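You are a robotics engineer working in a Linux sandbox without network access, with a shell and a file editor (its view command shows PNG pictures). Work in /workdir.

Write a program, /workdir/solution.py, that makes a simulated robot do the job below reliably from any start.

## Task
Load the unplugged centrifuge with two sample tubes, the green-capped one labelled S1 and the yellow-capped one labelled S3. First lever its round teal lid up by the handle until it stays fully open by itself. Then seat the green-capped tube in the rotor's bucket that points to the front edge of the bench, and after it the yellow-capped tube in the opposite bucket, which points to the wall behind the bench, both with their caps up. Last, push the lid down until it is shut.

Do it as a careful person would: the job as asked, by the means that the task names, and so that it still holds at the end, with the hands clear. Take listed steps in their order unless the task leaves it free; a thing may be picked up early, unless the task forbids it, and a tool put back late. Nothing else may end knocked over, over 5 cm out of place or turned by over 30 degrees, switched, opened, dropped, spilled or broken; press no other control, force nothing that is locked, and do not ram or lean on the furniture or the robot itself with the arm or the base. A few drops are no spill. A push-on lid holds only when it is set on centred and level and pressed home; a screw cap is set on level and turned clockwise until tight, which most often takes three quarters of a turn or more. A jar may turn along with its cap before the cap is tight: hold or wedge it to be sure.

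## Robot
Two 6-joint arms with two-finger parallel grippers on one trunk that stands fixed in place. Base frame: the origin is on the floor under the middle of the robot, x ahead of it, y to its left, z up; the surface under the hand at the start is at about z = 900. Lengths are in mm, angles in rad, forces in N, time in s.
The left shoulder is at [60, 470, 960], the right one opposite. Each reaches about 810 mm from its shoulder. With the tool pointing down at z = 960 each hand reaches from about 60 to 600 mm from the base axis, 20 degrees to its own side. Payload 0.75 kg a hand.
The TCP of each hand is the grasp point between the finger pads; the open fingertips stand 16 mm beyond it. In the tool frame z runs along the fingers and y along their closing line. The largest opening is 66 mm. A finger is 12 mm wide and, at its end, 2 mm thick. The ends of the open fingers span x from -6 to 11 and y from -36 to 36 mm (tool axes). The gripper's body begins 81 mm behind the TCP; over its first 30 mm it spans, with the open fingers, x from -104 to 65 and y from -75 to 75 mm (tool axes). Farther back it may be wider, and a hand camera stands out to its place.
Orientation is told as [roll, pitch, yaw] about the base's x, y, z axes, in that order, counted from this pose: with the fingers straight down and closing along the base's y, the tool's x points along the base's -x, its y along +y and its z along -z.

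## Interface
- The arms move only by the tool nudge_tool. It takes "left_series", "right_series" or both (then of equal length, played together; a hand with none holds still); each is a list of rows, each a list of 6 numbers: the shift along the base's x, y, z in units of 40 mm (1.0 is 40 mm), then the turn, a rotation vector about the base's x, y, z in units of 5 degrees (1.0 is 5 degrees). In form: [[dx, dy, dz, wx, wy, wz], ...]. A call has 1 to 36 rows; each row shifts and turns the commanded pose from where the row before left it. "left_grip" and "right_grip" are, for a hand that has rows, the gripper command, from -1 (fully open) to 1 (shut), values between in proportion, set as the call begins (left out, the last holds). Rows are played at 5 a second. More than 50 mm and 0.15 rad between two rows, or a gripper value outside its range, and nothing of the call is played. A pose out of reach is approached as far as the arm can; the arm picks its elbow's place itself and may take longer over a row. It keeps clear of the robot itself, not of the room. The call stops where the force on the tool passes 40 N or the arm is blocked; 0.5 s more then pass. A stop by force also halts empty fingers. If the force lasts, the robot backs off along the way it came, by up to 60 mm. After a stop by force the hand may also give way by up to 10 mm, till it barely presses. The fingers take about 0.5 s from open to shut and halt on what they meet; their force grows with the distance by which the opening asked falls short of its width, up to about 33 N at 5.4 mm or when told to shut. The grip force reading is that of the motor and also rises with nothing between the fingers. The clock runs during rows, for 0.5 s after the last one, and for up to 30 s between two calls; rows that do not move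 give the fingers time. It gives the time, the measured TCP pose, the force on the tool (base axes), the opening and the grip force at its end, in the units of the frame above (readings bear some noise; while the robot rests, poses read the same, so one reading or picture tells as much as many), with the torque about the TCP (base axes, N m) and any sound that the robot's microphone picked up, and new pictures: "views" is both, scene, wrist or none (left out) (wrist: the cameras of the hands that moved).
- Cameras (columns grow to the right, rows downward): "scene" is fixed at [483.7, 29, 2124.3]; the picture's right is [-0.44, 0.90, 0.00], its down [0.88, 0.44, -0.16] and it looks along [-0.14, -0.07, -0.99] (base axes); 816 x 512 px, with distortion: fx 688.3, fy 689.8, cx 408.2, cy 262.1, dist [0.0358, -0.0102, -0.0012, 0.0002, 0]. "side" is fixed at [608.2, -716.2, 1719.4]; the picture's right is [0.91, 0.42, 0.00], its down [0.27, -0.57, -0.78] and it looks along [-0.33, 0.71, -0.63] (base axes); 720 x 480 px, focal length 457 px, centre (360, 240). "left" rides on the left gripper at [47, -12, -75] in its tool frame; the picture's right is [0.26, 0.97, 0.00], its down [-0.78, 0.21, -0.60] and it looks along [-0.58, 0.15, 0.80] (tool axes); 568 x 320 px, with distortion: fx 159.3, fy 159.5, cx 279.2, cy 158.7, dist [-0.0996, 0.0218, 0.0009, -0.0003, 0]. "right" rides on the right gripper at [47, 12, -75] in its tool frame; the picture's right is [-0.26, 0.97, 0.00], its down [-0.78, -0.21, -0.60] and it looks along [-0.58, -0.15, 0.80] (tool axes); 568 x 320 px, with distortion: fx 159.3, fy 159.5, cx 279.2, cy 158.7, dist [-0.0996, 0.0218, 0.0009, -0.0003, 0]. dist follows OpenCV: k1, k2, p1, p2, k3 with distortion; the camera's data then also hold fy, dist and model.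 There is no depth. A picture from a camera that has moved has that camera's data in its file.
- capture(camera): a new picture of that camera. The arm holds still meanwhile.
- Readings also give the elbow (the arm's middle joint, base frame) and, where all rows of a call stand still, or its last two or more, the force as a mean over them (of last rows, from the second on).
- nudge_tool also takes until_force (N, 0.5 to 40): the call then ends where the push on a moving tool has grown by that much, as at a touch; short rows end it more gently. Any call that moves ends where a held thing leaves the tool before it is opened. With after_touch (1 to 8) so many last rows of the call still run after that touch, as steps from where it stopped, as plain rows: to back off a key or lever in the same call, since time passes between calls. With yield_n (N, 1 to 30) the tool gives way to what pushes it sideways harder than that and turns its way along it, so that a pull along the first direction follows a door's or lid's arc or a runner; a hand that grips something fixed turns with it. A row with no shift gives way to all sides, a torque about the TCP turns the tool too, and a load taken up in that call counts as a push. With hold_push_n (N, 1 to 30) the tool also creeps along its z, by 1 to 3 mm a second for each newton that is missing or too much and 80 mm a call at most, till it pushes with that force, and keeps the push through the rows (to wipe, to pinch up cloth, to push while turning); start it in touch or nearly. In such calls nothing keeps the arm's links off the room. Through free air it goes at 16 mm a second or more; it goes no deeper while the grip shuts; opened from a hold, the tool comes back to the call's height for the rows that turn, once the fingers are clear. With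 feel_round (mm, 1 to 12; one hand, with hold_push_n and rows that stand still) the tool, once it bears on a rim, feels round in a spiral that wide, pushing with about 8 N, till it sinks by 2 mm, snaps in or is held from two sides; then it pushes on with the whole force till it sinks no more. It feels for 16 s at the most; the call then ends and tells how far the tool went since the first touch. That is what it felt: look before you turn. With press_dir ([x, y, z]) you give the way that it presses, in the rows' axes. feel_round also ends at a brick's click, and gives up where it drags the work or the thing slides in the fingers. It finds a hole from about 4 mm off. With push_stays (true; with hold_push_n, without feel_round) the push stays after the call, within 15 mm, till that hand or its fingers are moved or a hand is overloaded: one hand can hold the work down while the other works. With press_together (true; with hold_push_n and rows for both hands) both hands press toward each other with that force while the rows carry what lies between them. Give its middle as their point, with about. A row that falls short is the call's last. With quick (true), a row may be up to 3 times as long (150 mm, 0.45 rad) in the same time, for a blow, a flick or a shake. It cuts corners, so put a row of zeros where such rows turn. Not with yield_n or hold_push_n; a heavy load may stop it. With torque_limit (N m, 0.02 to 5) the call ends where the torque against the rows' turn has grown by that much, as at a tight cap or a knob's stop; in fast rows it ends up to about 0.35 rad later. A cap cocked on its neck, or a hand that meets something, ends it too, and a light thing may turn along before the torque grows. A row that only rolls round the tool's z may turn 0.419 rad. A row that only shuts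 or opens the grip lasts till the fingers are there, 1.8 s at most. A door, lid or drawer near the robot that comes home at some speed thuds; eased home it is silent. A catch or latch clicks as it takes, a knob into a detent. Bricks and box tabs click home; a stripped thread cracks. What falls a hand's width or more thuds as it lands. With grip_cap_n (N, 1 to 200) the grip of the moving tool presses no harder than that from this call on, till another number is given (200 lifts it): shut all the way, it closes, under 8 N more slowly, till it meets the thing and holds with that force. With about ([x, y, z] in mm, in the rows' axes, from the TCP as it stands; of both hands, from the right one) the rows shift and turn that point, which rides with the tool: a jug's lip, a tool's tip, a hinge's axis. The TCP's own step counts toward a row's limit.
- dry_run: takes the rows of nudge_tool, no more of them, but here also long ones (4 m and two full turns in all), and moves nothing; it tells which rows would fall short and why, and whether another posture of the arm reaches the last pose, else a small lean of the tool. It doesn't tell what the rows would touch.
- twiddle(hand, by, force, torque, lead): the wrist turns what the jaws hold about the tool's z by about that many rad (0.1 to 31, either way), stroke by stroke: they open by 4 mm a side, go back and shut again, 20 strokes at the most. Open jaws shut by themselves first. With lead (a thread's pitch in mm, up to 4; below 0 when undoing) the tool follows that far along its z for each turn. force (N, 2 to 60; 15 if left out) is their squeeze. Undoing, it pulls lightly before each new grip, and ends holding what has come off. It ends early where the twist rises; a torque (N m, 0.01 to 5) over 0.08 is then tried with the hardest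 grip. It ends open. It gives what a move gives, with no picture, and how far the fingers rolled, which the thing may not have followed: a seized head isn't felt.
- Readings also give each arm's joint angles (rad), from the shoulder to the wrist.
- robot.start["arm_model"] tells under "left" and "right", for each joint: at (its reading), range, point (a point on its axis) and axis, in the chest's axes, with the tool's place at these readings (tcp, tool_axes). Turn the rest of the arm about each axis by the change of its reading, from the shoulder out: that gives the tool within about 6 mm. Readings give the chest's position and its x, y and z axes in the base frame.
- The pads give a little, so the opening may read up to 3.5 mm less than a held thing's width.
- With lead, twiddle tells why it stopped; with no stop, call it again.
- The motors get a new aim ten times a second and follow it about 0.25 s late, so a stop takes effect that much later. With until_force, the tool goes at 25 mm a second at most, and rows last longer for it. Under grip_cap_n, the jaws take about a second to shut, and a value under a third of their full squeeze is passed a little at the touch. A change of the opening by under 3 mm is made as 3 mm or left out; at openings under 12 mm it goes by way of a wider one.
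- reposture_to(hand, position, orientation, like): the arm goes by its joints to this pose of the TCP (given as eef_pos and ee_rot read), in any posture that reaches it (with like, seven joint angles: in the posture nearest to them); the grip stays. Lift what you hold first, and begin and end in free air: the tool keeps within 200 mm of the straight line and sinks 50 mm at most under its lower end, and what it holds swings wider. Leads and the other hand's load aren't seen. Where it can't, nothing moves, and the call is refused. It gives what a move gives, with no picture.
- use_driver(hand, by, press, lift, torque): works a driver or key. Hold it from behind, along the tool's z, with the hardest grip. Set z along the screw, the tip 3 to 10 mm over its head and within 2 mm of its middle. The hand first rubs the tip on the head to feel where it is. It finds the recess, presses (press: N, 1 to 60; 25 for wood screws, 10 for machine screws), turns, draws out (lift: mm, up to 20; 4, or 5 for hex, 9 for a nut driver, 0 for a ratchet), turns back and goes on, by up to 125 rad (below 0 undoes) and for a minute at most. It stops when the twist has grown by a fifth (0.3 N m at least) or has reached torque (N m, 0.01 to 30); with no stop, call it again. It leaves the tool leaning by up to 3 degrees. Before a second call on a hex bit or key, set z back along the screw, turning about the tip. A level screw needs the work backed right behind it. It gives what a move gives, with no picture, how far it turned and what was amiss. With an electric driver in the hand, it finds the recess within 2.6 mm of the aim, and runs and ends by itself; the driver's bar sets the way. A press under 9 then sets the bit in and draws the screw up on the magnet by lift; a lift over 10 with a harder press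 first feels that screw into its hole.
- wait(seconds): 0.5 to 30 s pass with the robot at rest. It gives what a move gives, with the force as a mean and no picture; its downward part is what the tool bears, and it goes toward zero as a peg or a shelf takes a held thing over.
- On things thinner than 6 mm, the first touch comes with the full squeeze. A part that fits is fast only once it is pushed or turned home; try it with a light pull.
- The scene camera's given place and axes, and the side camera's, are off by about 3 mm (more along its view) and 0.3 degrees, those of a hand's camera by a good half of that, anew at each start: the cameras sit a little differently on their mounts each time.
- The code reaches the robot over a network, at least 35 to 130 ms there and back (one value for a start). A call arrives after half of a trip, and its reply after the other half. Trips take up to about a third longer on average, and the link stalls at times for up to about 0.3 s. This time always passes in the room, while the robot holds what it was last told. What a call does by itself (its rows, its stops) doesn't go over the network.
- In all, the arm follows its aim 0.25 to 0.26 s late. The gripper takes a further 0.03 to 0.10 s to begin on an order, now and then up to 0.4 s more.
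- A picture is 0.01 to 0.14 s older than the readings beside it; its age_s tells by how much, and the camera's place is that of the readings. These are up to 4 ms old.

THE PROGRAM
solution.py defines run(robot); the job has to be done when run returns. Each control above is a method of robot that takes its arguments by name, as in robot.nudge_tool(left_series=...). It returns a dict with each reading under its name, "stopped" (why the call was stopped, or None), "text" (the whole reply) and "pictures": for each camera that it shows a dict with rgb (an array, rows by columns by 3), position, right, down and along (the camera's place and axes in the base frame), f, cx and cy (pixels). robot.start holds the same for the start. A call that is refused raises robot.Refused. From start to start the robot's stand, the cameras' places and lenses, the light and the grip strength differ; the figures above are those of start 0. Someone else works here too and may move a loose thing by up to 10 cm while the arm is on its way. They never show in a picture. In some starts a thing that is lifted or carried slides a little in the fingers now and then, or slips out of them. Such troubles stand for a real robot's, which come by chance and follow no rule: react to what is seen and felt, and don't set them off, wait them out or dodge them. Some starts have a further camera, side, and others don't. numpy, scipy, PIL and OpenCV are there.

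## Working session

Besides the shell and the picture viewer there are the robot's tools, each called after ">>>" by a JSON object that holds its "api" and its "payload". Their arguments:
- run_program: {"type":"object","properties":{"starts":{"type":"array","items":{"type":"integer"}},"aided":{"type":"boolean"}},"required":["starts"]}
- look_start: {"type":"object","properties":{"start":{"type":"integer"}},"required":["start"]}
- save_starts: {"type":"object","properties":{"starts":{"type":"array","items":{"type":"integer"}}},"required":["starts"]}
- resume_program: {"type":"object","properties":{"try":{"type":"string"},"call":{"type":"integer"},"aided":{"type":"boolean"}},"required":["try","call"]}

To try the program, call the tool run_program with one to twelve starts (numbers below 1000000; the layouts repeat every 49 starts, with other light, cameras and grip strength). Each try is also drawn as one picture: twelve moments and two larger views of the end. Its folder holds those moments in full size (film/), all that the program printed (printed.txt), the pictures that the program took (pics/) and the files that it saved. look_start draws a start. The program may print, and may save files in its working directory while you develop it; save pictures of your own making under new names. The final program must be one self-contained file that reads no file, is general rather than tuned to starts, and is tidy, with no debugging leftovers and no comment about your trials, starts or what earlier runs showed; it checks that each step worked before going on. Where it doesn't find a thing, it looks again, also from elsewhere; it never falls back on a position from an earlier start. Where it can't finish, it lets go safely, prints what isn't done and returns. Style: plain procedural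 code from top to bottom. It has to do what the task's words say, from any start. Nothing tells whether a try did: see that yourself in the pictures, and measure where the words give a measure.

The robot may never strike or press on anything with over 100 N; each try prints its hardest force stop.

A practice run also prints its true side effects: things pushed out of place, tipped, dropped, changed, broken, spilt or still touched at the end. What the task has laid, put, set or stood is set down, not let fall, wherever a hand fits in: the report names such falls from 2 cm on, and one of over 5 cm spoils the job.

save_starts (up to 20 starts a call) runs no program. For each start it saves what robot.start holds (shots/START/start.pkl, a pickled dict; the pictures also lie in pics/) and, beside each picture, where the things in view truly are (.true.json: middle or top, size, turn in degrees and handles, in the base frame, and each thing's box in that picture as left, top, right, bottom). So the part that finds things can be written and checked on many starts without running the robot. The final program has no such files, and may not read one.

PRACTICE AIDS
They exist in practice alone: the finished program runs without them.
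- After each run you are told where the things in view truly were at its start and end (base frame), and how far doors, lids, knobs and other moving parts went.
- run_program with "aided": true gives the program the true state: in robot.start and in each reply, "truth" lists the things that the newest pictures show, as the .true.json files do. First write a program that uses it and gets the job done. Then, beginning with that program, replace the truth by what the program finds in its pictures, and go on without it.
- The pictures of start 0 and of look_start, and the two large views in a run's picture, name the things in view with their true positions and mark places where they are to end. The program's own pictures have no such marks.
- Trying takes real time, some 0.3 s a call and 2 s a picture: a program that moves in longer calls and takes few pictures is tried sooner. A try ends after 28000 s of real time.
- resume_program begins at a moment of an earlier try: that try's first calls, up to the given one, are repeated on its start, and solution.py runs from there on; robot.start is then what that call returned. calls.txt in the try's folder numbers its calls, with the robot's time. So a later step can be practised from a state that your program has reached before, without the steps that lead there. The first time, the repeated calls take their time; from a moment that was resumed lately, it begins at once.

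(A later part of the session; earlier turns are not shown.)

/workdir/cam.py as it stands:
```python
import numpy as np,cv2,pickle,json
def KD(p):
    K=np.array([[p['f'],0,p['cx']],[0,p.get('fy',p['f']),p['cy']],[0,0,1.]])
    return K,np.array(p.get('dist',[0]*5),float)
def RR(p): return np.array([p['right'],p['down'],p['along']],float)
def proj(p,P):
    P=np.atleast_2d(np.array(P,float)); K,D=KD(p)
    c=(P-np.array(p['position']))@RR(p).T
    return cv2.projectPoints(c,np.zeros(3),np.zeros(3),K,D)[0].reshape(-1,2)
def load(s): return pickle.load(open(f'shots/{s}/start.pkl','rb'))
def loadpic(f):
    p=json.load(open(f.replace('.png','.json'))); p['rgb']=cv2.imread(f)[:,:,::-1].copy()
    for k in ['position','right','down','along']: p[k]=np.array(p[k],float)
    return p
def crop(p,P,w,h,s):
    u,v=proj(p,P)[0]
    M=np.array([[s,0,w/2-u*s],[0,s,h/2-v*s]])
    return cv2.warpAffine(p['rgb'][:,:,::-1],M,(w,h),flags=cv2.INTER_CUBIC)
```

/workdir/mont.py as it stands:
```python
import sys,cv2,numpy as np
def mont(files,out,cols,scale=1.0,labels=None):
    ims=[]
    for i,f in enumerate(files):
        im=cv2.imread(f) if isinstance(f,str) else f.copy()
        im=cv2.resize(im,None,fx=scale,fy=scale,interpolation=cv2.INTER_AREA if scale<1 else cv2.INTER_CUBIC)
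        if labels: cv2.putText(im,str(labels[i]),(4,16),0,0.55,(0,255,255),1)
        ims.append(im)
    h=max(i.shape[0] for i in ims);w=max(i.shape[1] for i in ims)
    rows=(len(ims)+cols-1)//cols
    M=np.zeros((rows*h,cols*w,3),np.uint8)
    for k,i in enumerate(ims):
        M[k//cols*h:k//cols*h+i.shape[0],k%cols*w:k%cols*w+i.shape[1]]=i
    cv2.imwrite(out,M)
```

```bash
cd /workdir; mkdir -p dev; cat > dev/lib0.py <<'E'
import numpy as np, cv2, pickle
from scipy.spatial.transform import Rotation as Rot
np.set_printoptions(precision=2,suppress=True,linewidth=200)
R0=np.diag([-1.,1,-1])
SH={'left':np.array([60,470,960.]),'right':np.array([60,-470,960.])}
S={}
LOG=[]
def unit(v): v=np.array(v,float); return v/np.linalg.norm(v)
def rv(v): return Rot.from_rotvec(v).as_matrix()
def lg(R): return Rot.from_matrix(R).as_rotvec()
def pose(r,h): return np.array(r[h+'_eef_pos']),Rot.from_euler('xyz',r[h+'_ee_rot']).as_matrix()@R0
def frame(z,y):
    z=unit(z); y=np.array(y,float); y=unit(y-z*(y@z)); return np.array([np.cross(y,z),y,z]).T
def init(robot):
    S['robot']=robot; S['r']=robot.start
    for h in SH: S[h]=pose(robot.start,h)
def rows_to(a,b,step,ang):
    d=b[0]-a[0]; w=lg(b[1]@a[1].T)
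    n=max(1,int(np.ceil(max(np.linalg.norm(d)/step,np.linalg.norm(w)/ang))))
    return [list(d/n/40)+list(np.degrees(w)/n/5)]*n
def show(h,r,tag=''):
    p,R=pose(r,h)
    print(tag,h,'t',r['time'],'cmd',S[h][0],'err',p-S[h][0],np.degrees(lg(R@S[h][1].T)),'F',r[h+'_wrist_force'],'gap',r[h+'_finger_gap'],r['stopped'] or '', r.get('sound',''))
def path(h,poses,step=30,ang=0.12,grip=None,tag='',**kw):
    rows=[];a=S[h]
    for b in poses:
        b=(np.array(b[0],float),b[1]); rows+=rows_to(a,b,step,ang); a=b
    S[h]=a
    for i in range(0,len(rows),36):
        k=dict(kw); k[h+'_series']=rows[i:i+36]
        if i+36<len(rows): k.pop('views',None)
        if grip is not None: k[h+'_grip']=grip
        r=S['robot'].nudge_tool(**k)
        if r['stopped']: break
    S['r']=r; show(h,r,tag); LOG.append((tag,r,{g:S[g] for g in SH}))
    return r
def go(h,p,R=None,**kw): return path(h,[(p,S[h][1] if R is None else R)],**kw)
def cap(c,tag=''):
    r=S['robot'].capture(camera=c); LOG.append((tag,r,{g:S[g] for g in SH})); return r
def gv(mm): return 1-2*mm/66
def truth(r,n): return [t for t in r.get('truth',[]) if n in t['name']]
def dump(): pickle.dump(LOG,open('log.pkl','wb'))
E
cat > dev/t1.py <<'E'
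def run(robot):
    init(robot)
    tr=robot.start['truth']
    print(type(tr))
    lid=truth(robot.start,'centrifuge lid')[0]
    H=np.array(lid['handles'][0])
    e=np.radians(50);a=0.72;b=np.sqrt(1-a*a)
    z=np.array([a,-b*np.cos(e),-b*np.sin(e)]);R=frame(z,[0,np.sin(e),-np.cos(e)])
    print(np.linalg.norm(H-200*z-SH['left']))
    r=go('left',H-120*z+[0,0,30],R,views='both',grip=gv(40))
    print(r['text'][:1500]); print(r.keys())
    r=go('left',S['left'][0])
    r=go('left',S['left'][0])
    r=go('left',H-50*z+[0,0,10],views='both')
    for d in [[0,0,2],[0,0,2],[0,0,2],[0,0,2],[0,0,2],[0,0,-2],[0,0,-2],[0,0,-2],[0,0,-2],[0,0,-2],[2,0,0],[2,0,0],[2,0,0],[-2,0,0],[-2,0,0],[-2,0,0]]:
        go('left',S['left'][0]+d)
    T=np.array(sorted(t['centre'] for t in truth(robot.start,'sample tube'))[-1])
    t=np.radians(20)
    R=frame([np.sin(t),0,-np.cos(t)],[0,1,0])
    go('right',T-100*R[:,2],R,views='both')
    go('right',T-50*R[:,2],R,views='both')
    print(robot.dry_run(right_series=[[5,0,0,0,0,0]])['text'])
    dump()
E
cat dev/lib0.py dev/t1.py > solution.py
```

```text
(no output)
```

>>> {"api": "run_program", "payload": {"starts": [2], "aided": true}}

```text
start 2: the program ran to its end; ended at 23 s after 23 calls; force stops 0; side effects: none; picture: runs/004_start2/film.png
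truly, at the start (base frame, mm): centrifuge lid middle [540.0, 51.0, 1063.0], turned to -0.0 degrees (shut 0.0, open 100.0); sample tube middle [522.0, -200.0, 938.0], turned -90.0 degrees; sample tube middle [522.0, -320.0, 938.0], turned -90.0 degrees; notebook cover middle [490.0, 500.0, 912.0], turned to -0.0 degrees (shut 0.0, open 175.0); notebook middle [490.0, 500.0, 905.0], turned -90.0 degrees; tube cap middle [493.0, -320.0, 938.0], turned -90.0 degrees; bench centrifuge cord middle [557.0, 328.0, 911.0]; tube cap middle [493.0, -200.0, 938.0], turned -90.0 degrees; tube stand middle [540.0, -260.0, 915.0], turned -90.0 degrees; marker pen middle [650.0, 500.0, 909.0], turned -90.0 degrees
truly, at the end (base frame, mm): centrifuge lid middle [540.0, 51.0, 1063.0], turned to -0.0 degrees (shut 0.0, open 100.0); sample tube middle [522.0, -200.0, 938.0], turned -90.0 degrees; sample tube middle [522.0, -320.0, 938.0], turned -90.0 degrees; tube cap middle [493.0, -200.0, 938.0], turned -90.0 degrees; tube stand middle [540.0, -260.0, 915.0], turned -90.0 degrees; tube cap middle [493.0, -320.0, 938.0], turned -90.0 degrees; centrifuge start button middle [570.0, -82.0, 942.0], slid to -0.0 (shut 0.0, open 3.0); centrifuge rotor middle [540.0, 50.0, 994.0], turned to -0.0 degrees (shut 0.0, open 360.0); centrifuge stop button middle [598.0, -82.0, 942.0], slid to -0.0 (shut 0.0, open 3.0); centrifuge mains switch middle [635.0, -84.0, 941.0], turned to -12.0 degrees (shut -12.0, open 12.0); bench centrifuge middle [540.0, 52.0, 976.0], turned 0.0 degrees; bottle cap middle [869.0, -384.0, 1001.0], turned -22.0 degrees; sample bottle middle [869.0, -384.0, 957.0], turned -22.0 degrees; bench centrifuge cord middle [557.0, 328.0, 911.0]
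truly, parts that move: centrifuge lid turns from 0 (shut) to 100 (open) degrees: -0 at the start, -0 to -0 on the way, -0 at the end; notebook cover turns from 0 (shut) to 175 (open) degrees: -0 at the start, -0 to -0 on the way, -0 at the end; centrifuge rotor turns from 0 (shut) to 360 (open) degrees: -0 at the start, -0 to -0 on the way, -0 at the end; centrifuge start button slides from 0 (shut) to 3 (open) mm: -0 at the start, -0 to -0 on the way, -0 at the end; centrifuge stop button slides from 0 (shut) to 3 (open) mm: -0 at the start, -0 to -0 on the way, -0 at the end; centrifuge mains switch turns from -12 (shut) to 12 (open) degrees: -12 at the start, -12 to -12 on the way, -12 at the end
, 17.5, -11.3] gap 40.0  
 left t 5.5 cmd [ 453.6    15.53 1194.79] err [ 1.1   1.17 -7.09] [0.96 0.52 0.43] F [-10.3, 16.9, -9.8] gap 40.0  
 left t 6.8 cmd [ 504.    -15.7  1137.58] err [-1.3  -0.8  -9.28] [1.16 0.65 0.3 ] F [-16.2, 19.5, -9.3] gap 40.0  
 left t 7.5 cmd [ 504.    -15.7  1139.58] err [-0.6  -1.5  -7.88] [0.95 0.37 0.25] F [-15.5, 19.6, -11.2] gap 40.0  
 left t 8.4 cmd [ 504.    -15.7  1141.58] err [-0.9  -1.4  -7.78] [0.95 0.37 0.25] F [-16.0, 20.8, -10.1] gap 40.0  
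 left t 9.2 cmd [ 504.    -15.7  1143.58] err [-0.8  -1.5  -8.68] [1.03 0.42 0.31] F [-15.4, 19.8, -12.0] gap 40.0  
 left t 9.9 cmd [ 504.    -15.7  1145.58] err [-0.4  -1.8  -7.28] [0.84 0.36 0.18] F [-15.7, 20.8, -12.1] gap 40.0  
 left t 10.7 cmd [ 504.    -15.7  1147.58] err [-0.4  -1.3  -7.78] [0.83 0.36 0.41] F [-15.4, 21.7, -11.5] gap 40.0  
 left t 11.4 cmd [ 504.    -15.7  1145.58] err [-0.3  -1.4  -6.08] [0.91 0.42 0.36] F [-11.1, 13.4, -4.6] gap 40.0  
 left t 12.2 cmd [ 504.    -15.7  1143.58] err [-0.1  -2.   -3.78] [0.68 0.33 0.26] F [-1.6, 2.6, 1.8] gap 40.0  
 left t 12.9 cmd [ 504.    -15.7  1141.58] err [ 0.1  -2.4  -4.58] [0.76 0.39 0.38] F [5.5, -7.3, 7.6] gap 40.0  
 left t 13.7 cmd [ 504.    -15.7  1139.58] err [-0.1  -2.6  -8.48] [1.   0.47 0.2 ] F [6.5, -9.5, 8.3] gap 40.0  
 left t 14.4 cmd [ 504.    -15.7  1137.58] err [ 0.3  -2.9  -8.68] [1.11 0.47 0.26] F [6.9, -9.6, 8.0] gap 40.0  
 left t 15.2 cmd [ 506.    -15.7  1137.58] err [-1.6  -3.   -8.78] [1.03 0.42 0.25] F [-2.5, 1.5, 1.6] gap 40.0  
 left t 15.9 cmd [ 508.    -15.7  1137.58] err [-2.4  -2.3  -8.88] [1.11 0.47 0.32] F [-14.2, 16.2, -7.2] gap 40.0  
 left t 16.7 cmd [ 510.    -15.7  1137.58] err [-2.5  -3.1  -8.28] [0.92 0.41 0.19] F [-16.3, 20.4, -10.8] gap 40.0  
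 left t 17.4 cmd [ 508.    -15.7  1137.58] err [-0.3  -2.9  -8.18] [0.92 0.41 0.19] F [-11.3, 16.0, -7.7] gap 40.0  
 left t 18.2 cmd [ 506.    -15.7  1137.58] err [ 1.9  -2.7  -9.68] [0.99 0.47 0.31] F [7.6, -9.6, 7.7] gap 40.0  
 left t 18.9 cmd [ 504.    -15.7  1137.58] err [  3.3   -2.4  -13.88] [1.36 0.78 0.46] F [10.4, -13.2, 8.3] gap 40.0  
 right t 21.9 cmd [ 487.8  -200.   1031.97] err [-3.7  -4.1  -4.47] [-0.92  0.69 -0.16] F [-13.9, -11.0, -4.0] gap 66.0  
 right t 22.9 cmd [ 504.9  -200.    984.98] err [-2.2   2.6  -0.18] [-0.16  0.    0.06] F [1.4, 1.6, 6.3] gap 66.0  
right hand would fall short: row 1 (row 1: the arm is stretched; short by 76.0 mm and 0.0 rad; no clear posture reaches the last pose from here)
```

```bash
cd /workdir; ls runs/004_start2 runs/004_start2/pics | tr '\n' ' '; head -c 2200 runs/004_start2/printed.txt; python3 -c "
from mont import *
import glob
f=sorted(glob.glob('runs/004_start2/pics/*left.png'))[1:]+sorted(glob.glob('runs/004_start2/pics/*right.png'))[1:]
print(f)
mont(f,'m.png',2,1.5)"
```

```text
runs/004_start2: calls.txt film film.png log.pkl pics printed.txt solution.py  runs/004_start2/pics: 000_left.json 000_left.png 000_right.json 000_right.png 000_scene.json 000_scene.png 000_side.json 000_side.png 001_left.json 001_left.png 001_scene.json 001_scene.png 004_left.json 004_left.png 004_scene.json 004_scene.png 023_right.json 023_right.png 023_scene.json 023_scene.png 024_right.json 024_right.png 024_scene.json 024_scene.png <class 'list'>
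591.1387733647497
 left t 4.0 cmd [ 453.6    15.53 1194.79] err [ 0.4   2.77 -8.59] [1.24 0.7  0.42] F [-10.8, 16.9, -10.2] gap 40.0  
time: 4.0
left_eef_pos: [454.0, 18.3, 1186.2]
left_ee_rot: [-0.85, -0.586, 0.579]
left_wrist_force: [-10.8, 16.9, -10.2]
left_wrist_torque: [0.19, 0.3, 0.13]
left_finger_gap: 40.0
left_grip_force: 0.1
left_joint angles: [0.97, 0.325, 0.0, 1.009, -0.454, 0.916, 1.382]
left_elbow: [146.0, 345.0, 1224.8]
right_eef_pos: [300.6, -470.2, 1158.7]
right_ee_rot: [-0.002, 0.003, -0.003]
right_wrist_force: [-0.8, 0.3, -1.5]
right_wrist_torque: [0.07, 0.09, 0.03]
right_finger_gap: 66.0
right_grip_force: 0.1
right_joint angles: [0.0, -0.337, 0.0, 1.583, -0.002, 1.901, 0.002]
right_elbow: [17.0, -469.9, 1262.8]
left joints allow a turn about the tool's z of: [4.363, -1.571]
chest position: [0.0, -0.2, 959.9]
chest axes: [[1.0, 0.0, 0.0], [0.0, 1.0, 0.0], [0.0, 0.0, 1.0]]
dict_keys(['stopped', 'text', 'time', 'left_eef_pos', 'left_ee_rot', 'left_wrist_force', 'left_wrist_torque', 'left_finger_gap', 'left_grip_force', 'left_joint angles', 'left_elbow', 'right_eef_pos', 'right_ee_rot', 'right_wrist_force', 'right_wrist_torque', 'right_finger_gap', 'right_grip_force', 'right_joint angles', 'right_elbow', "left joints allow a turn about the tool's z of", 'chest position', 'chest axes', 'truth', 'pictures'])
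 left t 4.8 cmd [ 453.6    15.53 1194.79] err [ 1.1   1.27 -7.29] [0.96 0.52 0.43] F [-11.2, 17.5, -11.3] gap 40.0  
 left t 5.5 cmd [ 453.6    15.53 1194.79] err [ 1.1   1.17 -7.09] [0.96 0.52 0.43] F [-10.3, 16.9, -9.8] gap 40.0  
 left t 6.8 cmd [ 504.    -15.7  1137.58] err [-1.3  -0.8  -9.28] [1.16 0.65 0.3 ] F [-16.2, 19.5, -9.3] gap 40.0  
 left t 7.5 cmd [ 504.    -15.7  1139.58] err [-0.6  -1.5  -7.88] [0.95 0.37 0.25] F [-15.5, 19.6, -11.2] gap 40.0  
 left t 8.4 cmd [ 504.    -15.7  1141.58] err [-0.9  -1.4  -7.78] [0.95 0.37 0.25] F [-16.0, 20.8, -10.1] gap 40.0  
 left t 9.2 cmd [ 504.    -15.7  1143.58] err [-0.8  -1.5  -8.68] [1.03 0.42 0.31] F [-15.4, 19.8, -12.0] gap 40.0  
 left t 9.9 cmd [ 504.    -15.7  1145.58] err [-0.4  -1.8  -7.28] [0.84 0.36 0.18] F [-15.7, 20.8, -12.1] gap 40.0  
 left t 10.7 cmd [ 504.  ['runs/004_start2/pics/001_left.png', 'runs/004_start2/pics/004_left.png', 'runs/004_start2/pics/023_right.png', 'runs/004_start2/pics/024_right.png']
```

View /workdir/m.png

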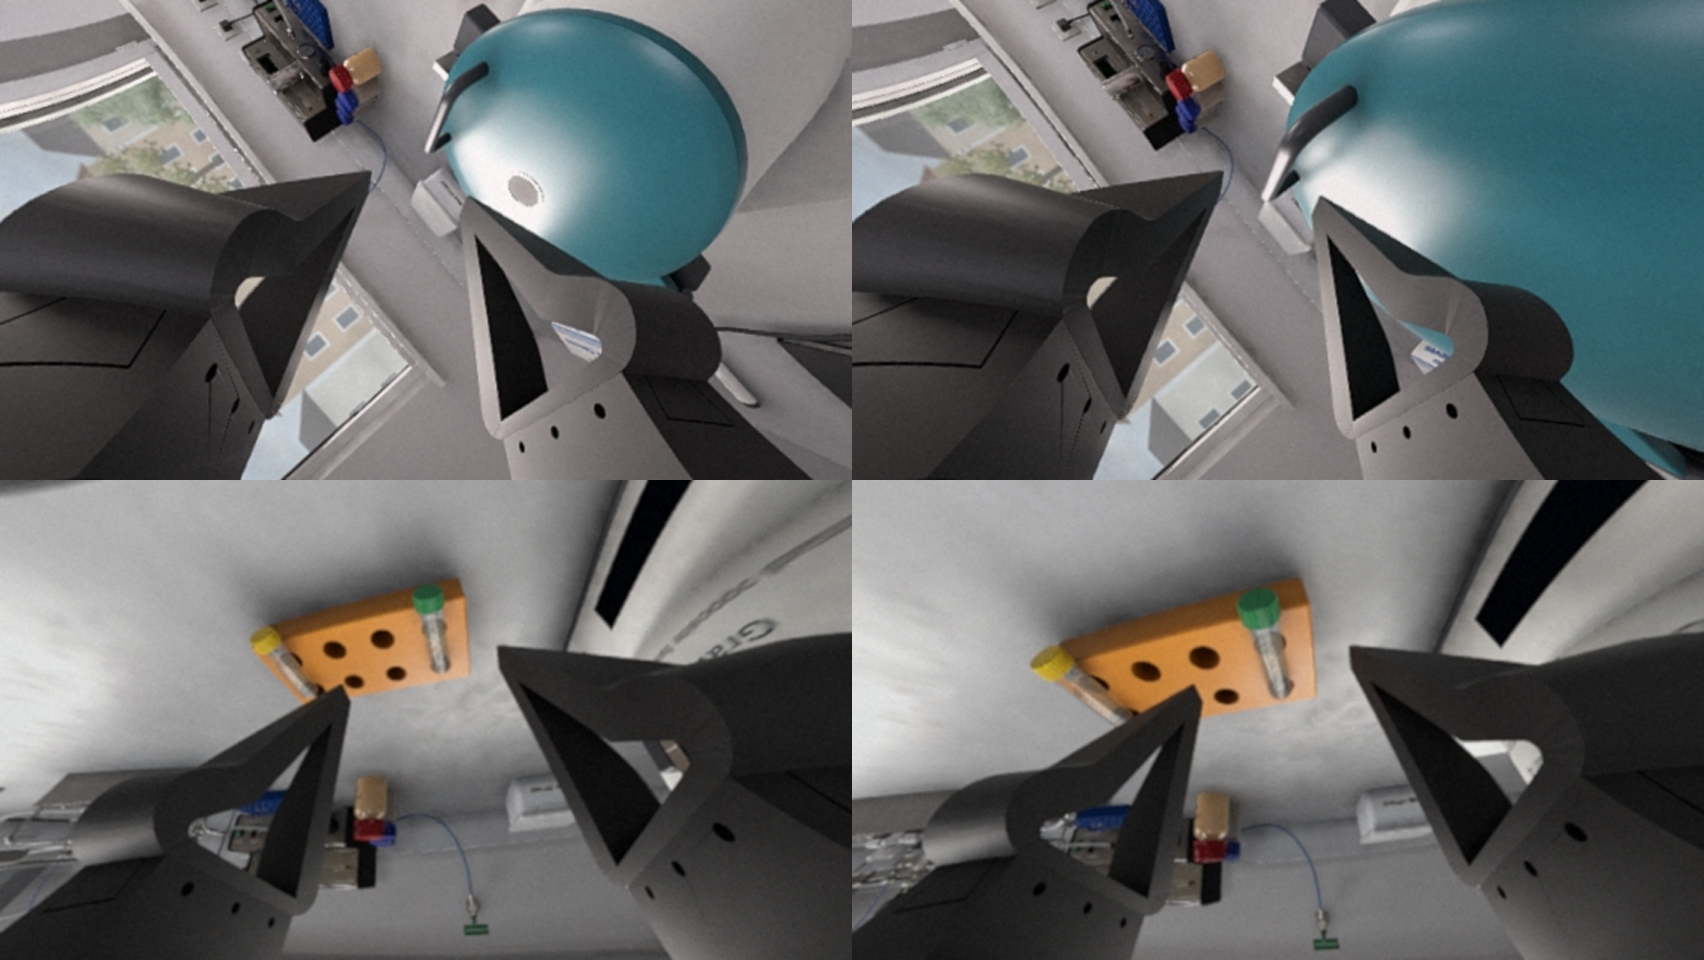

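View /workdir/runs/004_start2/film.png

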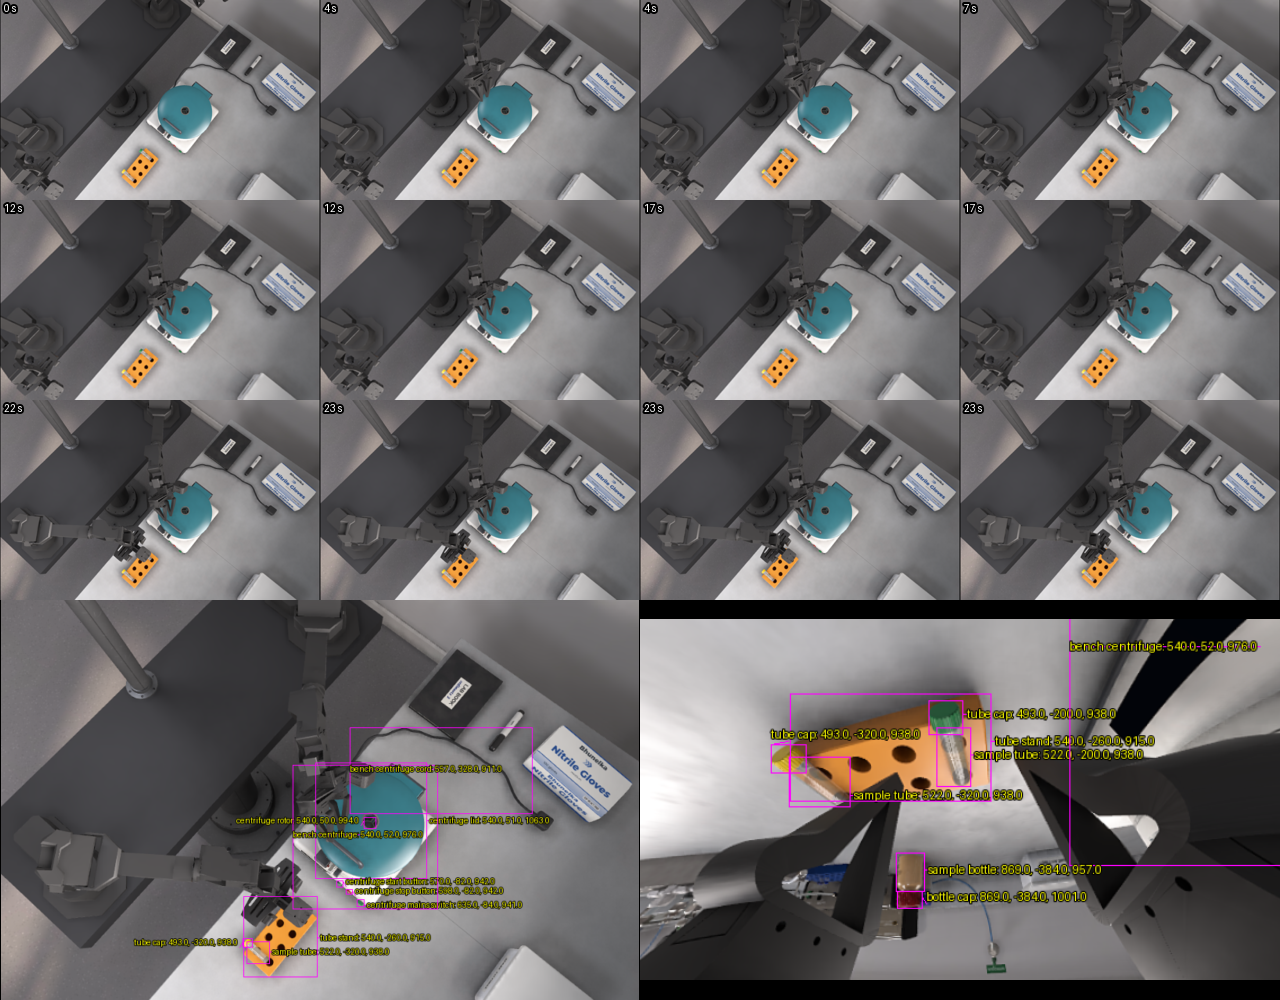

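```bash
cd /workdir; cat >> cam.py <<'E'
import os
STARTS=sorted(int(x) for x in os.listdir('/workdir/shots'))
def centre(s):
    th=json.load(open(f'/workdir/shots/{s%49}/pics/000_scene.true.json'))['things']
    c=[t for t in th if t['name']=='centrifuge lid'][0]['centre']
    return np.array([c[0],c[1]-1,0.])
def rect(p,O,U,V,w,h):
    O,U,V=map(lambda a:np.array(a,float),(O,U,V))
    j,i=np.meshgrid(np.arange(w)-w/2,np.arange(h)-h/2)
    P=O+j.reshape(-1,1)*U+i.reshape(-1,1)*V
    c=(P-np.array(p['position']))@RR(p).T
    x=c[:,0]/c[:,2];y=c[:,1]/c[:,2];K,D=KD(p);r2=x*x+y*y
    k=1+D[0]*r2+D[1]*r2*r2
    u=(x*k+2*D[2]*x*y+D[3]*(r2+2*x*x))*K[0,0]+K[0,2];v=(y*k+D[2]*(r2+2*y*y)+2*D[3]*x*y)*K[1,1]+K[1,2]
    return cv2.remap(p['rgb'][:,:,::-1].copy(),u.reshape(h,w).astype('f'),v.reshape(h,w).astype('f'),cv2.INTER_CUBIC)
def grid(im,s,step=20):
    h,w=im.shape[:2]
    for k in range(-20,21):
        x=int(w/2+k*step*s);y=int(h/2+k*step*s)
        if 0<=x<w: cv2.putText(im,str(k*step),(x-8,10),0,0.33,(0,0,255),1)
        if 0<=y<h: cv2.putText(im,str(k*step),(0,y+3),0,0.33,(0,0,255),1)
        for m in range(-20,21):
            cv2.circle(im,(x,int(h/2+m*step*s)),1,(0,0,255),-1)
    return im
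E
python3 -c "
from cam import *; from mont import *
ims=[]
for z,off,s in [(1066,0,2),(1101,-88,4),(930,-310,3),(938,-310,3)]:
    A=[rect(load(k)['pictures']['scene'],centre(k)+[0,off,z],[0,1/s,0],[1/s,0,0],640,540).astype('f') for k in STARTS]
    ref=np.mean(A,0)
    for it in range(2):
        B=[];g=cv2.cvtColor(ref,cv2.COLOR_BGR2GRAY);W=cv2.createHanningWindow((640,540),cv2.CV_32F);d=[]
        for a in A:
            M=np.eye(2,3,dtype='f')
            m=np.zeros((540,640),np.uint8)
            if z==1101: m[60:480,280:360]=1
            elif z==938: m[60:260,100:180]=1;m[60:260,460:540]=1
            else: m[20:520,40:600]=1
            ch=(lambda x:x[...,0]-x[...,2])
            try: _,M=cv2.findTransformECC(ch(ref),ch(a),M,cv2.MOTION_TRANSLATION,(3,30,1e-4),m,5)
            except: pass
            d.append(M[:,2])
        d=np.array(d);print(z,d.std(0)/s);d-=d.mean(0)
        ref=np.median([cv2.warpAffine(a,np.array([[1,0,-x],[0,1,-y]],'f'),(640,540)) for a,(x,y) in zip(A,d)],0).astype('f')
    ims.append(grid(ref.clip(0,255).astype(np.uint8),s))
mont(ims,'m.png',2)"
```

```text
1066 [3.4146564 4.243478 ]
1066 [3.4300785 4.287045 ]
1101 [29.77145   9.622707]
1101 [44.111248 18.024244]
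930 [3.6565921 4.6059337]
930 [3.646902  4.6276507]
938 [4.5755854 4.756701 ]
938 [4.4417653 4.7479415]
```

View /workdir/m.png

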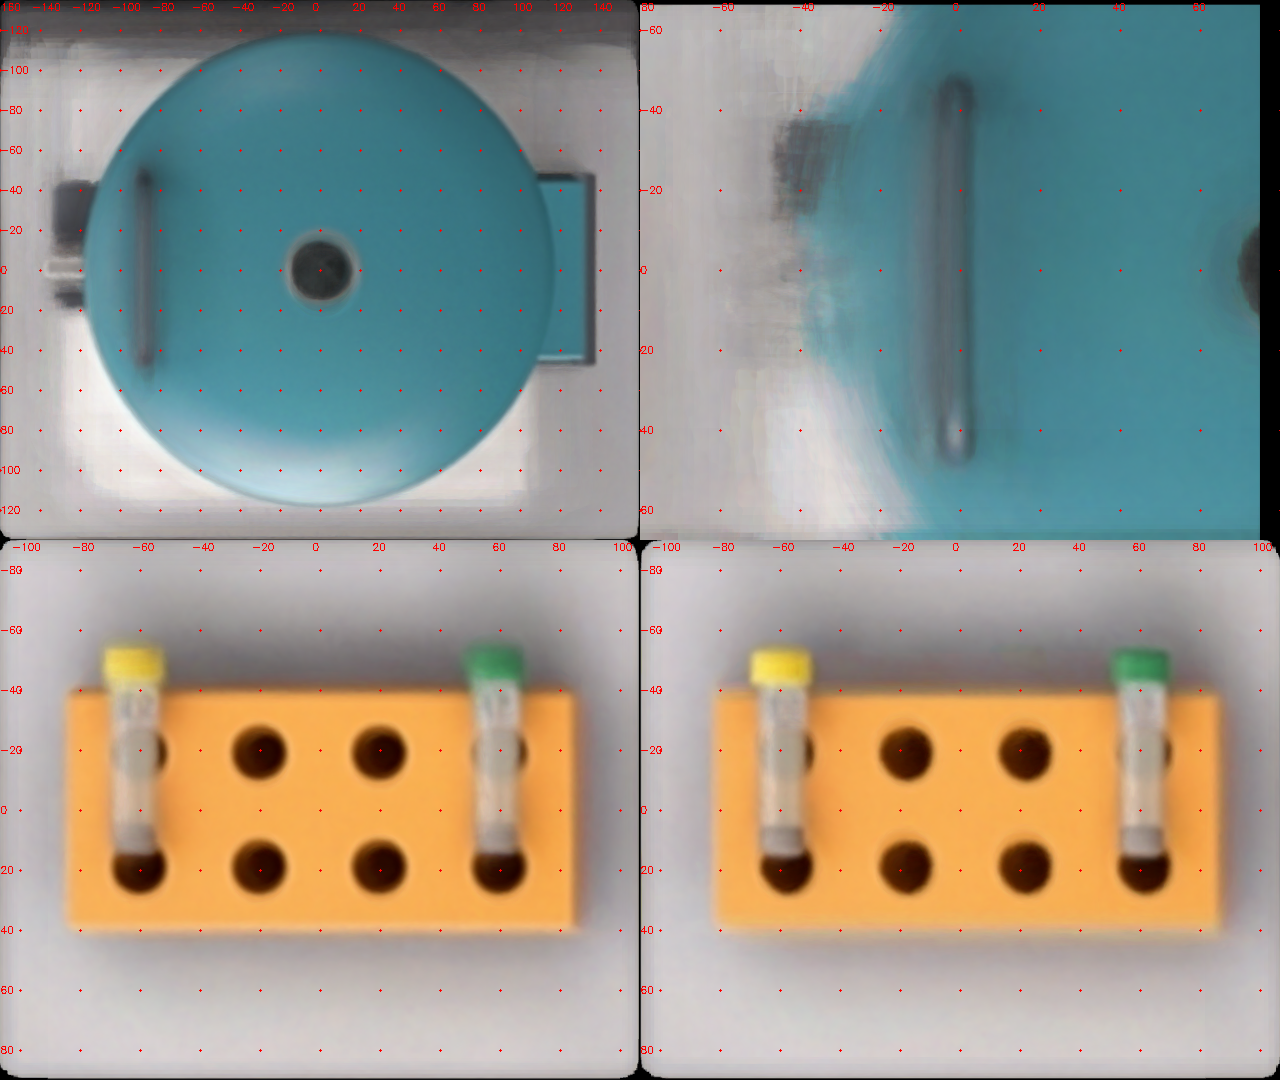

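```bash
cd /workdir; cat >> cam.py <<'E'
def circ(c,r,a=(1,0,0),b=(0,1,0),n=60):
    t=np.linspace(0,2*np.pi,n)[:,None]
    return np.array(c,float)+r*np.cos(t)*np.array(a)+r*np.sin(t)*np.array(b)
def seg(a,b,n=12): return np.linspace(np.array(a,float),np.array(b,float),n)
def overlay(p,curves,s=2,col=(0,0,255),im=None):
    if im is None: im=cv2.resize(p['rgb'][:,:,::-1],None,fx=s,fy=s,interpolation=cv2.INTER_CUBIC)
    for c in curves:
        c=np.atleast_2d(c)
        q=(c-p['position'])@RR(p).T; ok=(q[:,2]>5)&(np.hypot(q[:,0],q[:,1])<2.4*q[:,2])
        if not ok.any(): continue
        for u in (proj(p,c[ok])+0.5)*s-0.5: cv2.circle(im,tuple(np.round(u*16).astype(int)),12,col,-1,cv2.LINE_AA,4)
    return im
E
python3 -c "
from cam import *; from mont import *
C=np.array([540,50,0.])
cur=[circ([0,0,1063],117.5,n=120),circ([0,0,1075],18.5,n=20),seg([-42,-88,1101],[42,-88,1101]),seg([-42,-88,1101],[-42,-88,1070],5),seg([42,-88,1101],[42,-88,1070],5)]
cur+=[circ([a,-310+b,930],9,n=12) for a in(-19,19) for b in (-60,-20,20,60)]+[seg([-53,-250,938],[15,-250,938])]
cur=[c+C for c in cur]
ims=[overlay(loadpic('runs/004_start2/pics/'+f+'.png'),cur,2)[:420,300:1050] for f in ['001_left','004_left','023_right','024_right']]
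mont(ims,'m.png',2)"
```

```text
(no output)
```

View /workdir/m.png

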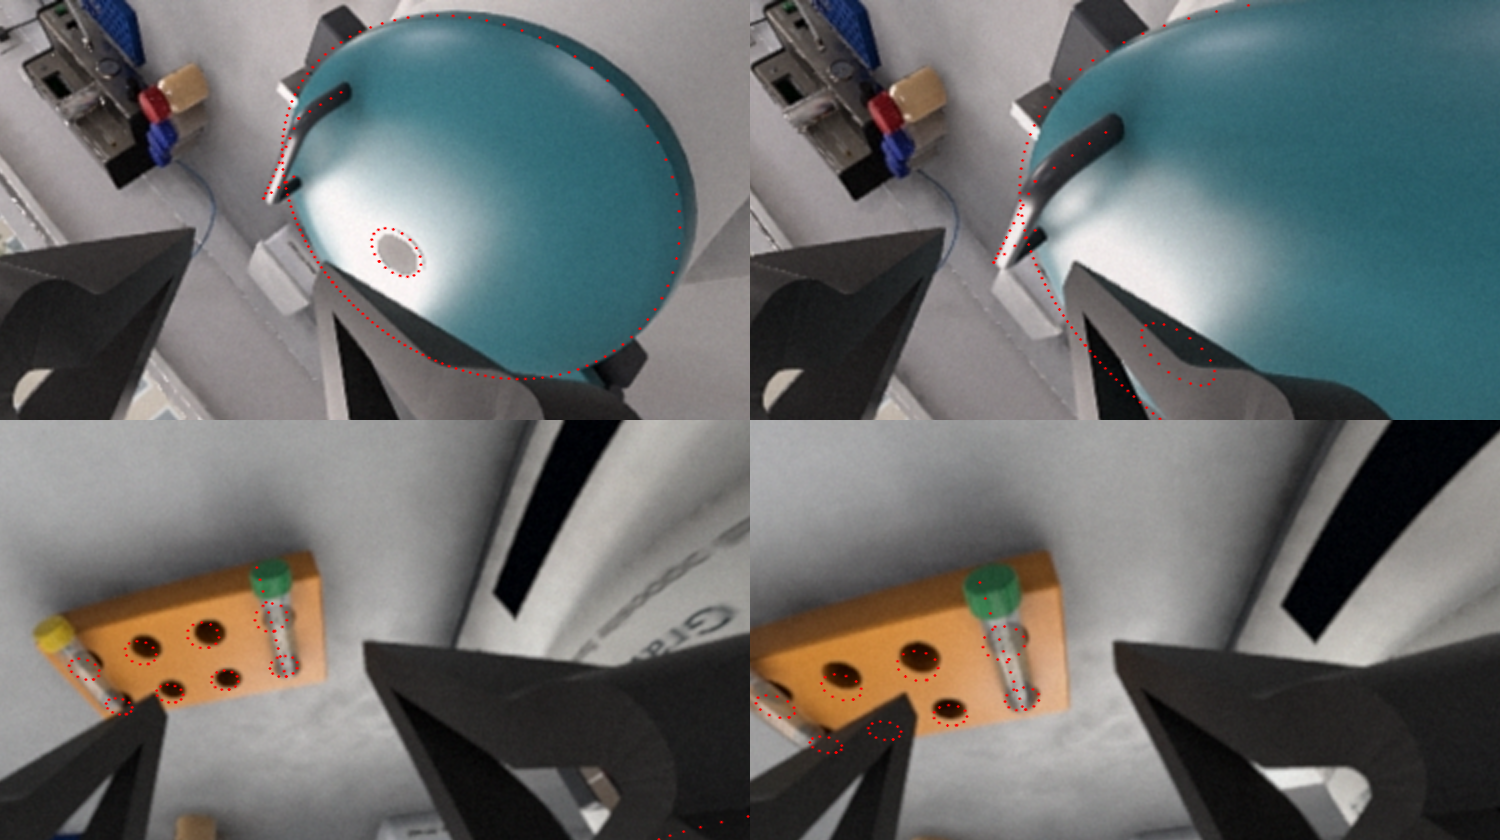

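```bash
cd /workdir; cat >> dev/lib0.py <<'E'
def settle(h,p,R,n=2,**kw):
    for i in range(n):
        q,Q=pose(S['r'],h)
        r=go(h,S[h][0]+(p-q),rv(lg(R@Q.T))@S[h][1],**(kw if i==n-1 else {}))
    return r
def reach(h,p,R,n=1,step=30,grip=None,**kw):
    p=np.array(p,float)
    q,Q=pose(S['r'],h)
    go(h,p+(S[h][0]-q),S[h][1]@Q.T@R,step=step,grip=grip)
    return settle(h,p,R,n,**kw)
E
cat > dev/t2.py <<'E'
def run(robot):
    init(robot)
    lid=truth(robot.start,'centrifuge lid')[0]
    H=np.array(lid['handles'][0]);P=np.array(lid['pivot'])
    e=np.radians(55);a=0.78;b=np.sqrt(1-a*a)
    z=np.array([a,-b*np.cos(e),-b*np.sin(e)]);R=frame(z,[0,np.sin(e),-np.cos(e)])
    H=H+[5,0,0]
    print(np.linalg.norm(H-200*z-SH['left']))
    go('left',H-120*z+[0,0,30],R,grip=gv(36))
    reach('left',H-50*z,R,views='both')
    reach('left',H,R,views='both',step=10)
    cap('side')
    go('left',S['left'][0],grip=1,grip_cap_n=15)
    r=robot.wait(seconds=1);show('left',r)
    q,Q=S['left']
    off=q-H
    for th0 in range(0,100,20):
        ps=[(P+rv([-np.radians(t),0,0])@(H-P)+off,rv([-np.radians(t)*0.55,0,0])@Q) for t in np.linspace(th0,th0+20,6)[1:]]
        r=path('left',ps,views='both');print(truth(r,'centrifuge lid')[0]['now'])
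    cap('side')
    go('left',S['left'][0],grip=gv(36),grip_cap_n=200)
    r=go('left',S['left'][0]-70*S['left'][1][:,2],step=15,views='both')
    cap('side')
    for t in r['truth']:
        if 'centri' in t['name']: print(t)
    dump()
E
cat dev/lib0.py dev/t2.py > solution.py
```

```text
(no output)
```

>>> {"api": "run_program", "payload": {"starts": [2], "aided": true}}

```text
start 2: the program ran to its end; ended at 21 s after 17 calls; force stops 6, the hardest at 45 N; side effects: none; picture: runs/005_start2/film.png
truly, at the start (base frame, mm): centrifuge lid middle [540.0, 51.0, 1063.0], turned to -0.0 degrees (shut 0.0, open 100.0); sample tube middle [522.0, -200.0, 938.0], turned -90.0 degrees; sample tube middle [522.0, -320.0, 938.0], turned -90.0 degrees; notebook cover middle [490.0, 500.0, 912.0], turned to -0.0 degrees (shut 0.0, open 175.0); notebook middle [490.0, 500.0, 905.0], turned -90.0 degrees; tube cap middle [493.0, -320.0, 938.0], turned -90.0 degrees; bench centrifuge cord middle [557.0, 328.0, 911.0]; tube cap middle [493.0, -200.0, 938.0], turned -90.0 degrees; tube stand middle [540.0, -260.0, 915.0], turned -90.0 degrees; marker pen middle [650.0, 500.0, 909.0], turned -90.0 degrees
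truly, at the end (base frame, mm): centrifuge lid middle [535.0, 48.0, 1063.0], turned to -0.0 degrees (shut 0.0, open 100.0); sample tube middle [522.0, -200.0, 938.0], turned -90.0 degrees; sample tube middle [522.0, -320.0, 938.0], turned -90.0 degrees; centrifuge rotor middle [535.0, 47.0, 994.0], turned to -0.4 degrees (shut 0.0, open 360.0); bench centrifuge middle [535.0, 49.0, 976.0], turned -2.0 degrees; centrifuge start button middle [560.0, -86.0, 942.0], slid to -0.0 (shut 0.0, open 3.0); centrifuge stop button middle [588.0, -87.0, 942.0], slid to -0.0 (shut 0.0, open 3.0); centrifuge mains switch middle [625.0, -91.0, 941.0], turned to -12.0 degrees (shut -12.0, open 12.0); tube cap middle [493.0, -200.0, 938.0], turned -90.0 degrees; tube stand middle [540.0, -260.0, 915.0], turned -90.0 degrees; tube cap middle [493.0, -320.0, 938.0], turned -90.0 degrees; bench centrifuge cord middle [556.0, 329.0, 911.0]
truly, parts that move: centrifuge lid turns from 0 (shut) to 100 (open) degrees: -0 at the start, -0 to 0.4 on the way, -0 at the end; notebook cover turns from 0 (shut) to 175 (open) degrees: -0 at the start, -0 to -0 on the way, -0 at the end; centrifuge rotor turns from 0 (shut) to 360 (open) degrees: -0 at the start, -0.4 to -0 on the way, -0.4 at the end; centrifuge start button slides from 0 (shut) to 3 (open) mm: -0 at the start, -0 to -0 on the way, -0 at the end; centrifuge stop button slides from 0 (shut) to 3 (open) mm: -0 at the start, -0 to -0 on the way, -0 at the end; centrifuge mains switch turns from -12 (shut) to 12 (open) degrees: -12 at the start, -12 to -12 on the way, -12 at the end
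.1, 23.0, -5.2] gap 8.1 stopped in row 3 (left hand): the force on the tool passed its limit at 40 N (the readings are from after the stop); the commanded pose is now the measured one 
0.4
 left t 16.7 cmd [ 547.    190.95 1292.94] err [  -9.9  -228.35 -196.94] [36.48  0.96 -4.48] F [-13.5, 15.2, -2.1] gap 8.4 stopped in row 3 (left hand): the force on the tool passed its limit at 45 N (the readings are from after the stop); the commanded pose is now the measured one 
0.1
 left t 17.7 cmd [ 547.    268.05 1277.66] err [ -16.9  -307.35 -181.16] [46.28 -0.41 -5.5 ] F [-16.6, 18.7, -3.5] gap 8.7 stopped in row 3 (left hand): the force on the tool passed its limit at 42 N (the readings are from after the stop); the commanded pose is now the measured one 
0.3
 left t 19.6 cmd [ 547.    268.05 1277.66] err [ -17.2  -306.75 -182.46] [46.33  0.26 -5.39] F [-10.3, 12.2, -6.6] gap 35.6  
 left t 21.2 cmd [ 492.43  311.88 1276.73] err [   4.47 -323.38 -171.93] [44.34 -0.65 -5.11] F [-11.8, 16.1, -5.8] gap 35.6 stopped in row 5 (left hand): the force on the tool passed its limit at 40 N (the readings are from after the stop); the commanded pose is now the measured one 
{'name': 'centrifuge lid', 'centre': [535.0, 48.0, 1063.0], 'handles': [[532.0, -41.0, 1101.0]], 'moves': 'turns', 'axis': [-1.0, 0.04, 0.0], 'pivot': [541.0, 181.0, 1057.0], 'now': -0.0, 'shut_open': [0.0, 100.0]}
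{'name': 'centrifuge rotor', 'centre': [535.0, 47.0, 994.0], 'moves': 'turns', 'axis': [0.0, 0.0, 1.0], 'pivot': [535.0, 47.0, 900.0], 'now': -0.4, 'shut_open': [0.0, 360.0]}
{'name': 'bench centrifuge', 'centre': [535.0, 49.0, 976.0], 'size': [240.0, 272.0, 153.0], 'yaw': -2.0, 'tilt': 0, 'foot_top_z': [900.0, 1053.0]}
{'name': 'centrifuge start button', 'centre': [560.0, -86.0, 942.0], 'handles': [[560.0, -89.0, 942.0]], 'moves': 'slides', 'axis': [0.04, 1.0, 0.0], 'now': -0.0, 'shut_open': [0.0, 3.0]}
{'name': 'centrifuge stop button', 'centre': [588.0, -87.0, 942.0], 'handles': [[588.0, -90.0, 942.0]], 'moves': 'slides', 'axis': [0.04, 1.0, 0.0], 'now': -0.0, 'shut_open': [0.0, 3.0]}
{'name': 'centrifuge mains switch', 'centre': [625.0, -91.0, 941.0], 'handles': [[624.0, -95.0, 941.0]], 'moves': 'turns', 'axis': [-1.0, 0.04, 0.0], 'pivot': [625.0, -89.0, 942.0], 'now': -12.0, 'shut_open': [-12.0, 12.0]}
{'name': 'bench centrifuge cord', 'centre': [556.0, 329.0, 911.0], 'corners': [[820.0, 350.0, 933.0], [705.0, 406.0, 903.0], [394.0, 268.0, 903.0], [418.0, 142.0, 930.0]], 'top_z': 934.0}
```

```bash
cd /workdir; head -14 runs/005_start2/printed.txt | cut -c1-230; ls runs/005_start2/pics/*.png | xargs -n1 basename | tr '\n' ' '; python3 -c "
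from cam import *; from mont import *
d='runs/005_start2/pics/'
import glob
sd=sorted(glob.glob(d+'*side.png'));lf=sorted(glob.glob(d+'*left.png'))
ims=[crop(loadpic(f),[520,-30,1080],700,480,4) for f in sd[1:3]]+[cv2.resize(cv2.imread(f)[:240,130:480],None,fx=2,fy=2,interpolation=2) for f in lf[2:4]]
mont(ims,'m.png',2)"
```

```text
598.1856425131225
 left t 4.0 cmd [ 451.4     5.07 1192.51] err [  1.5    2.93 -10.11] [1.05 0.68 0.26] F [-10.6, 18.3, -10.2] gap 36.0  
 left t 5.1 cmd [ 504.5   -22.98 1136.74] err [-2.8  -0.22 -9.84] [1.38 0.64 0.25] F [-14.4, 20.7, -8.5] gap 36.0  
 left t 5.9 cmd [ 508.8   -19.83 1136.47] err [-1.5  -2.17 -7.67] [0.92 0.11 0.22] F [1.3, -2.6, 5.3] gap 36.0  
 left t 7.6 cmd [ 546.5   -35.83 1108.67] err [-2.   -2.17 -9.67] [0.8  0.17 0.29] F [-19.2, 24.4, -9.5] gap 36.0  
 left t 8.3 cmd [ 547.    -35.83 1110.67] err [ -2.1   -1.87 -10.27] [0.74 0.28 0.33] F [-18.8, 24.9, -10.1] gap 36.0  
 left t 10.6 cmd [ 547.    -35.83 1110.67] err [  0.9   -0.57 -14.47] [1.22 0.75 0.47] F [-11.0, 15.4, -0.9] gap 8.1  
 left t 12.1 cmd [ 547.    -35.83 1110.67] err [  0.8   -0.57 -14.47] [1.22 0.75 0.47] F [-10.3, 13.7, -1.0] gap 8.1  
 left t 13.6 cmd [ 547.     -7.4  1183.95] err [  0.5  -29.1  -87.85] [ 8.26  3.56 -0.22] F [0.4, 1.5, -0.5] gap 8.1 stopped in row 5 (left hand): the force on the tool passed its limit at 40 N (the readings are from after the sto
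0.0
 left t 14.6 cmd [ 547.     44.39 1243.08] err [  -0.2   -80.49 -145.98] [18.17  3.14 -1.44] F [-11.2, 17.0, -6.4] gap 8.1 stopped in row 3 (left hand): the force on the tool passed its limit at 40 N (the readings are from after t
0.4
 left t 15.6 cmd [ 547.    113.27 1280.93] err [  -4.8  -149.87 -183.83] [27.88  2.85 -2.74] F [-19.1, 23.0, -5.2] gap 8.1 stopped in row 3 (left hand): the force on the tool passed its limit at 40 N (the readings are from after t
0.4
000_left.png 000_right.png 000_scene.png 000_side.png 004_left.png 004_scene.png 006_left.png 006_scene.png 007_side.png 010_left.png 010_scene.png 011_left.png 011_scene.png 012_left.png 012_scene.png 013_left.png 013_scene.png 014_left.png 014_scene.png 015_side.png 017_left.png 017_scene.png 018_side.png 
```

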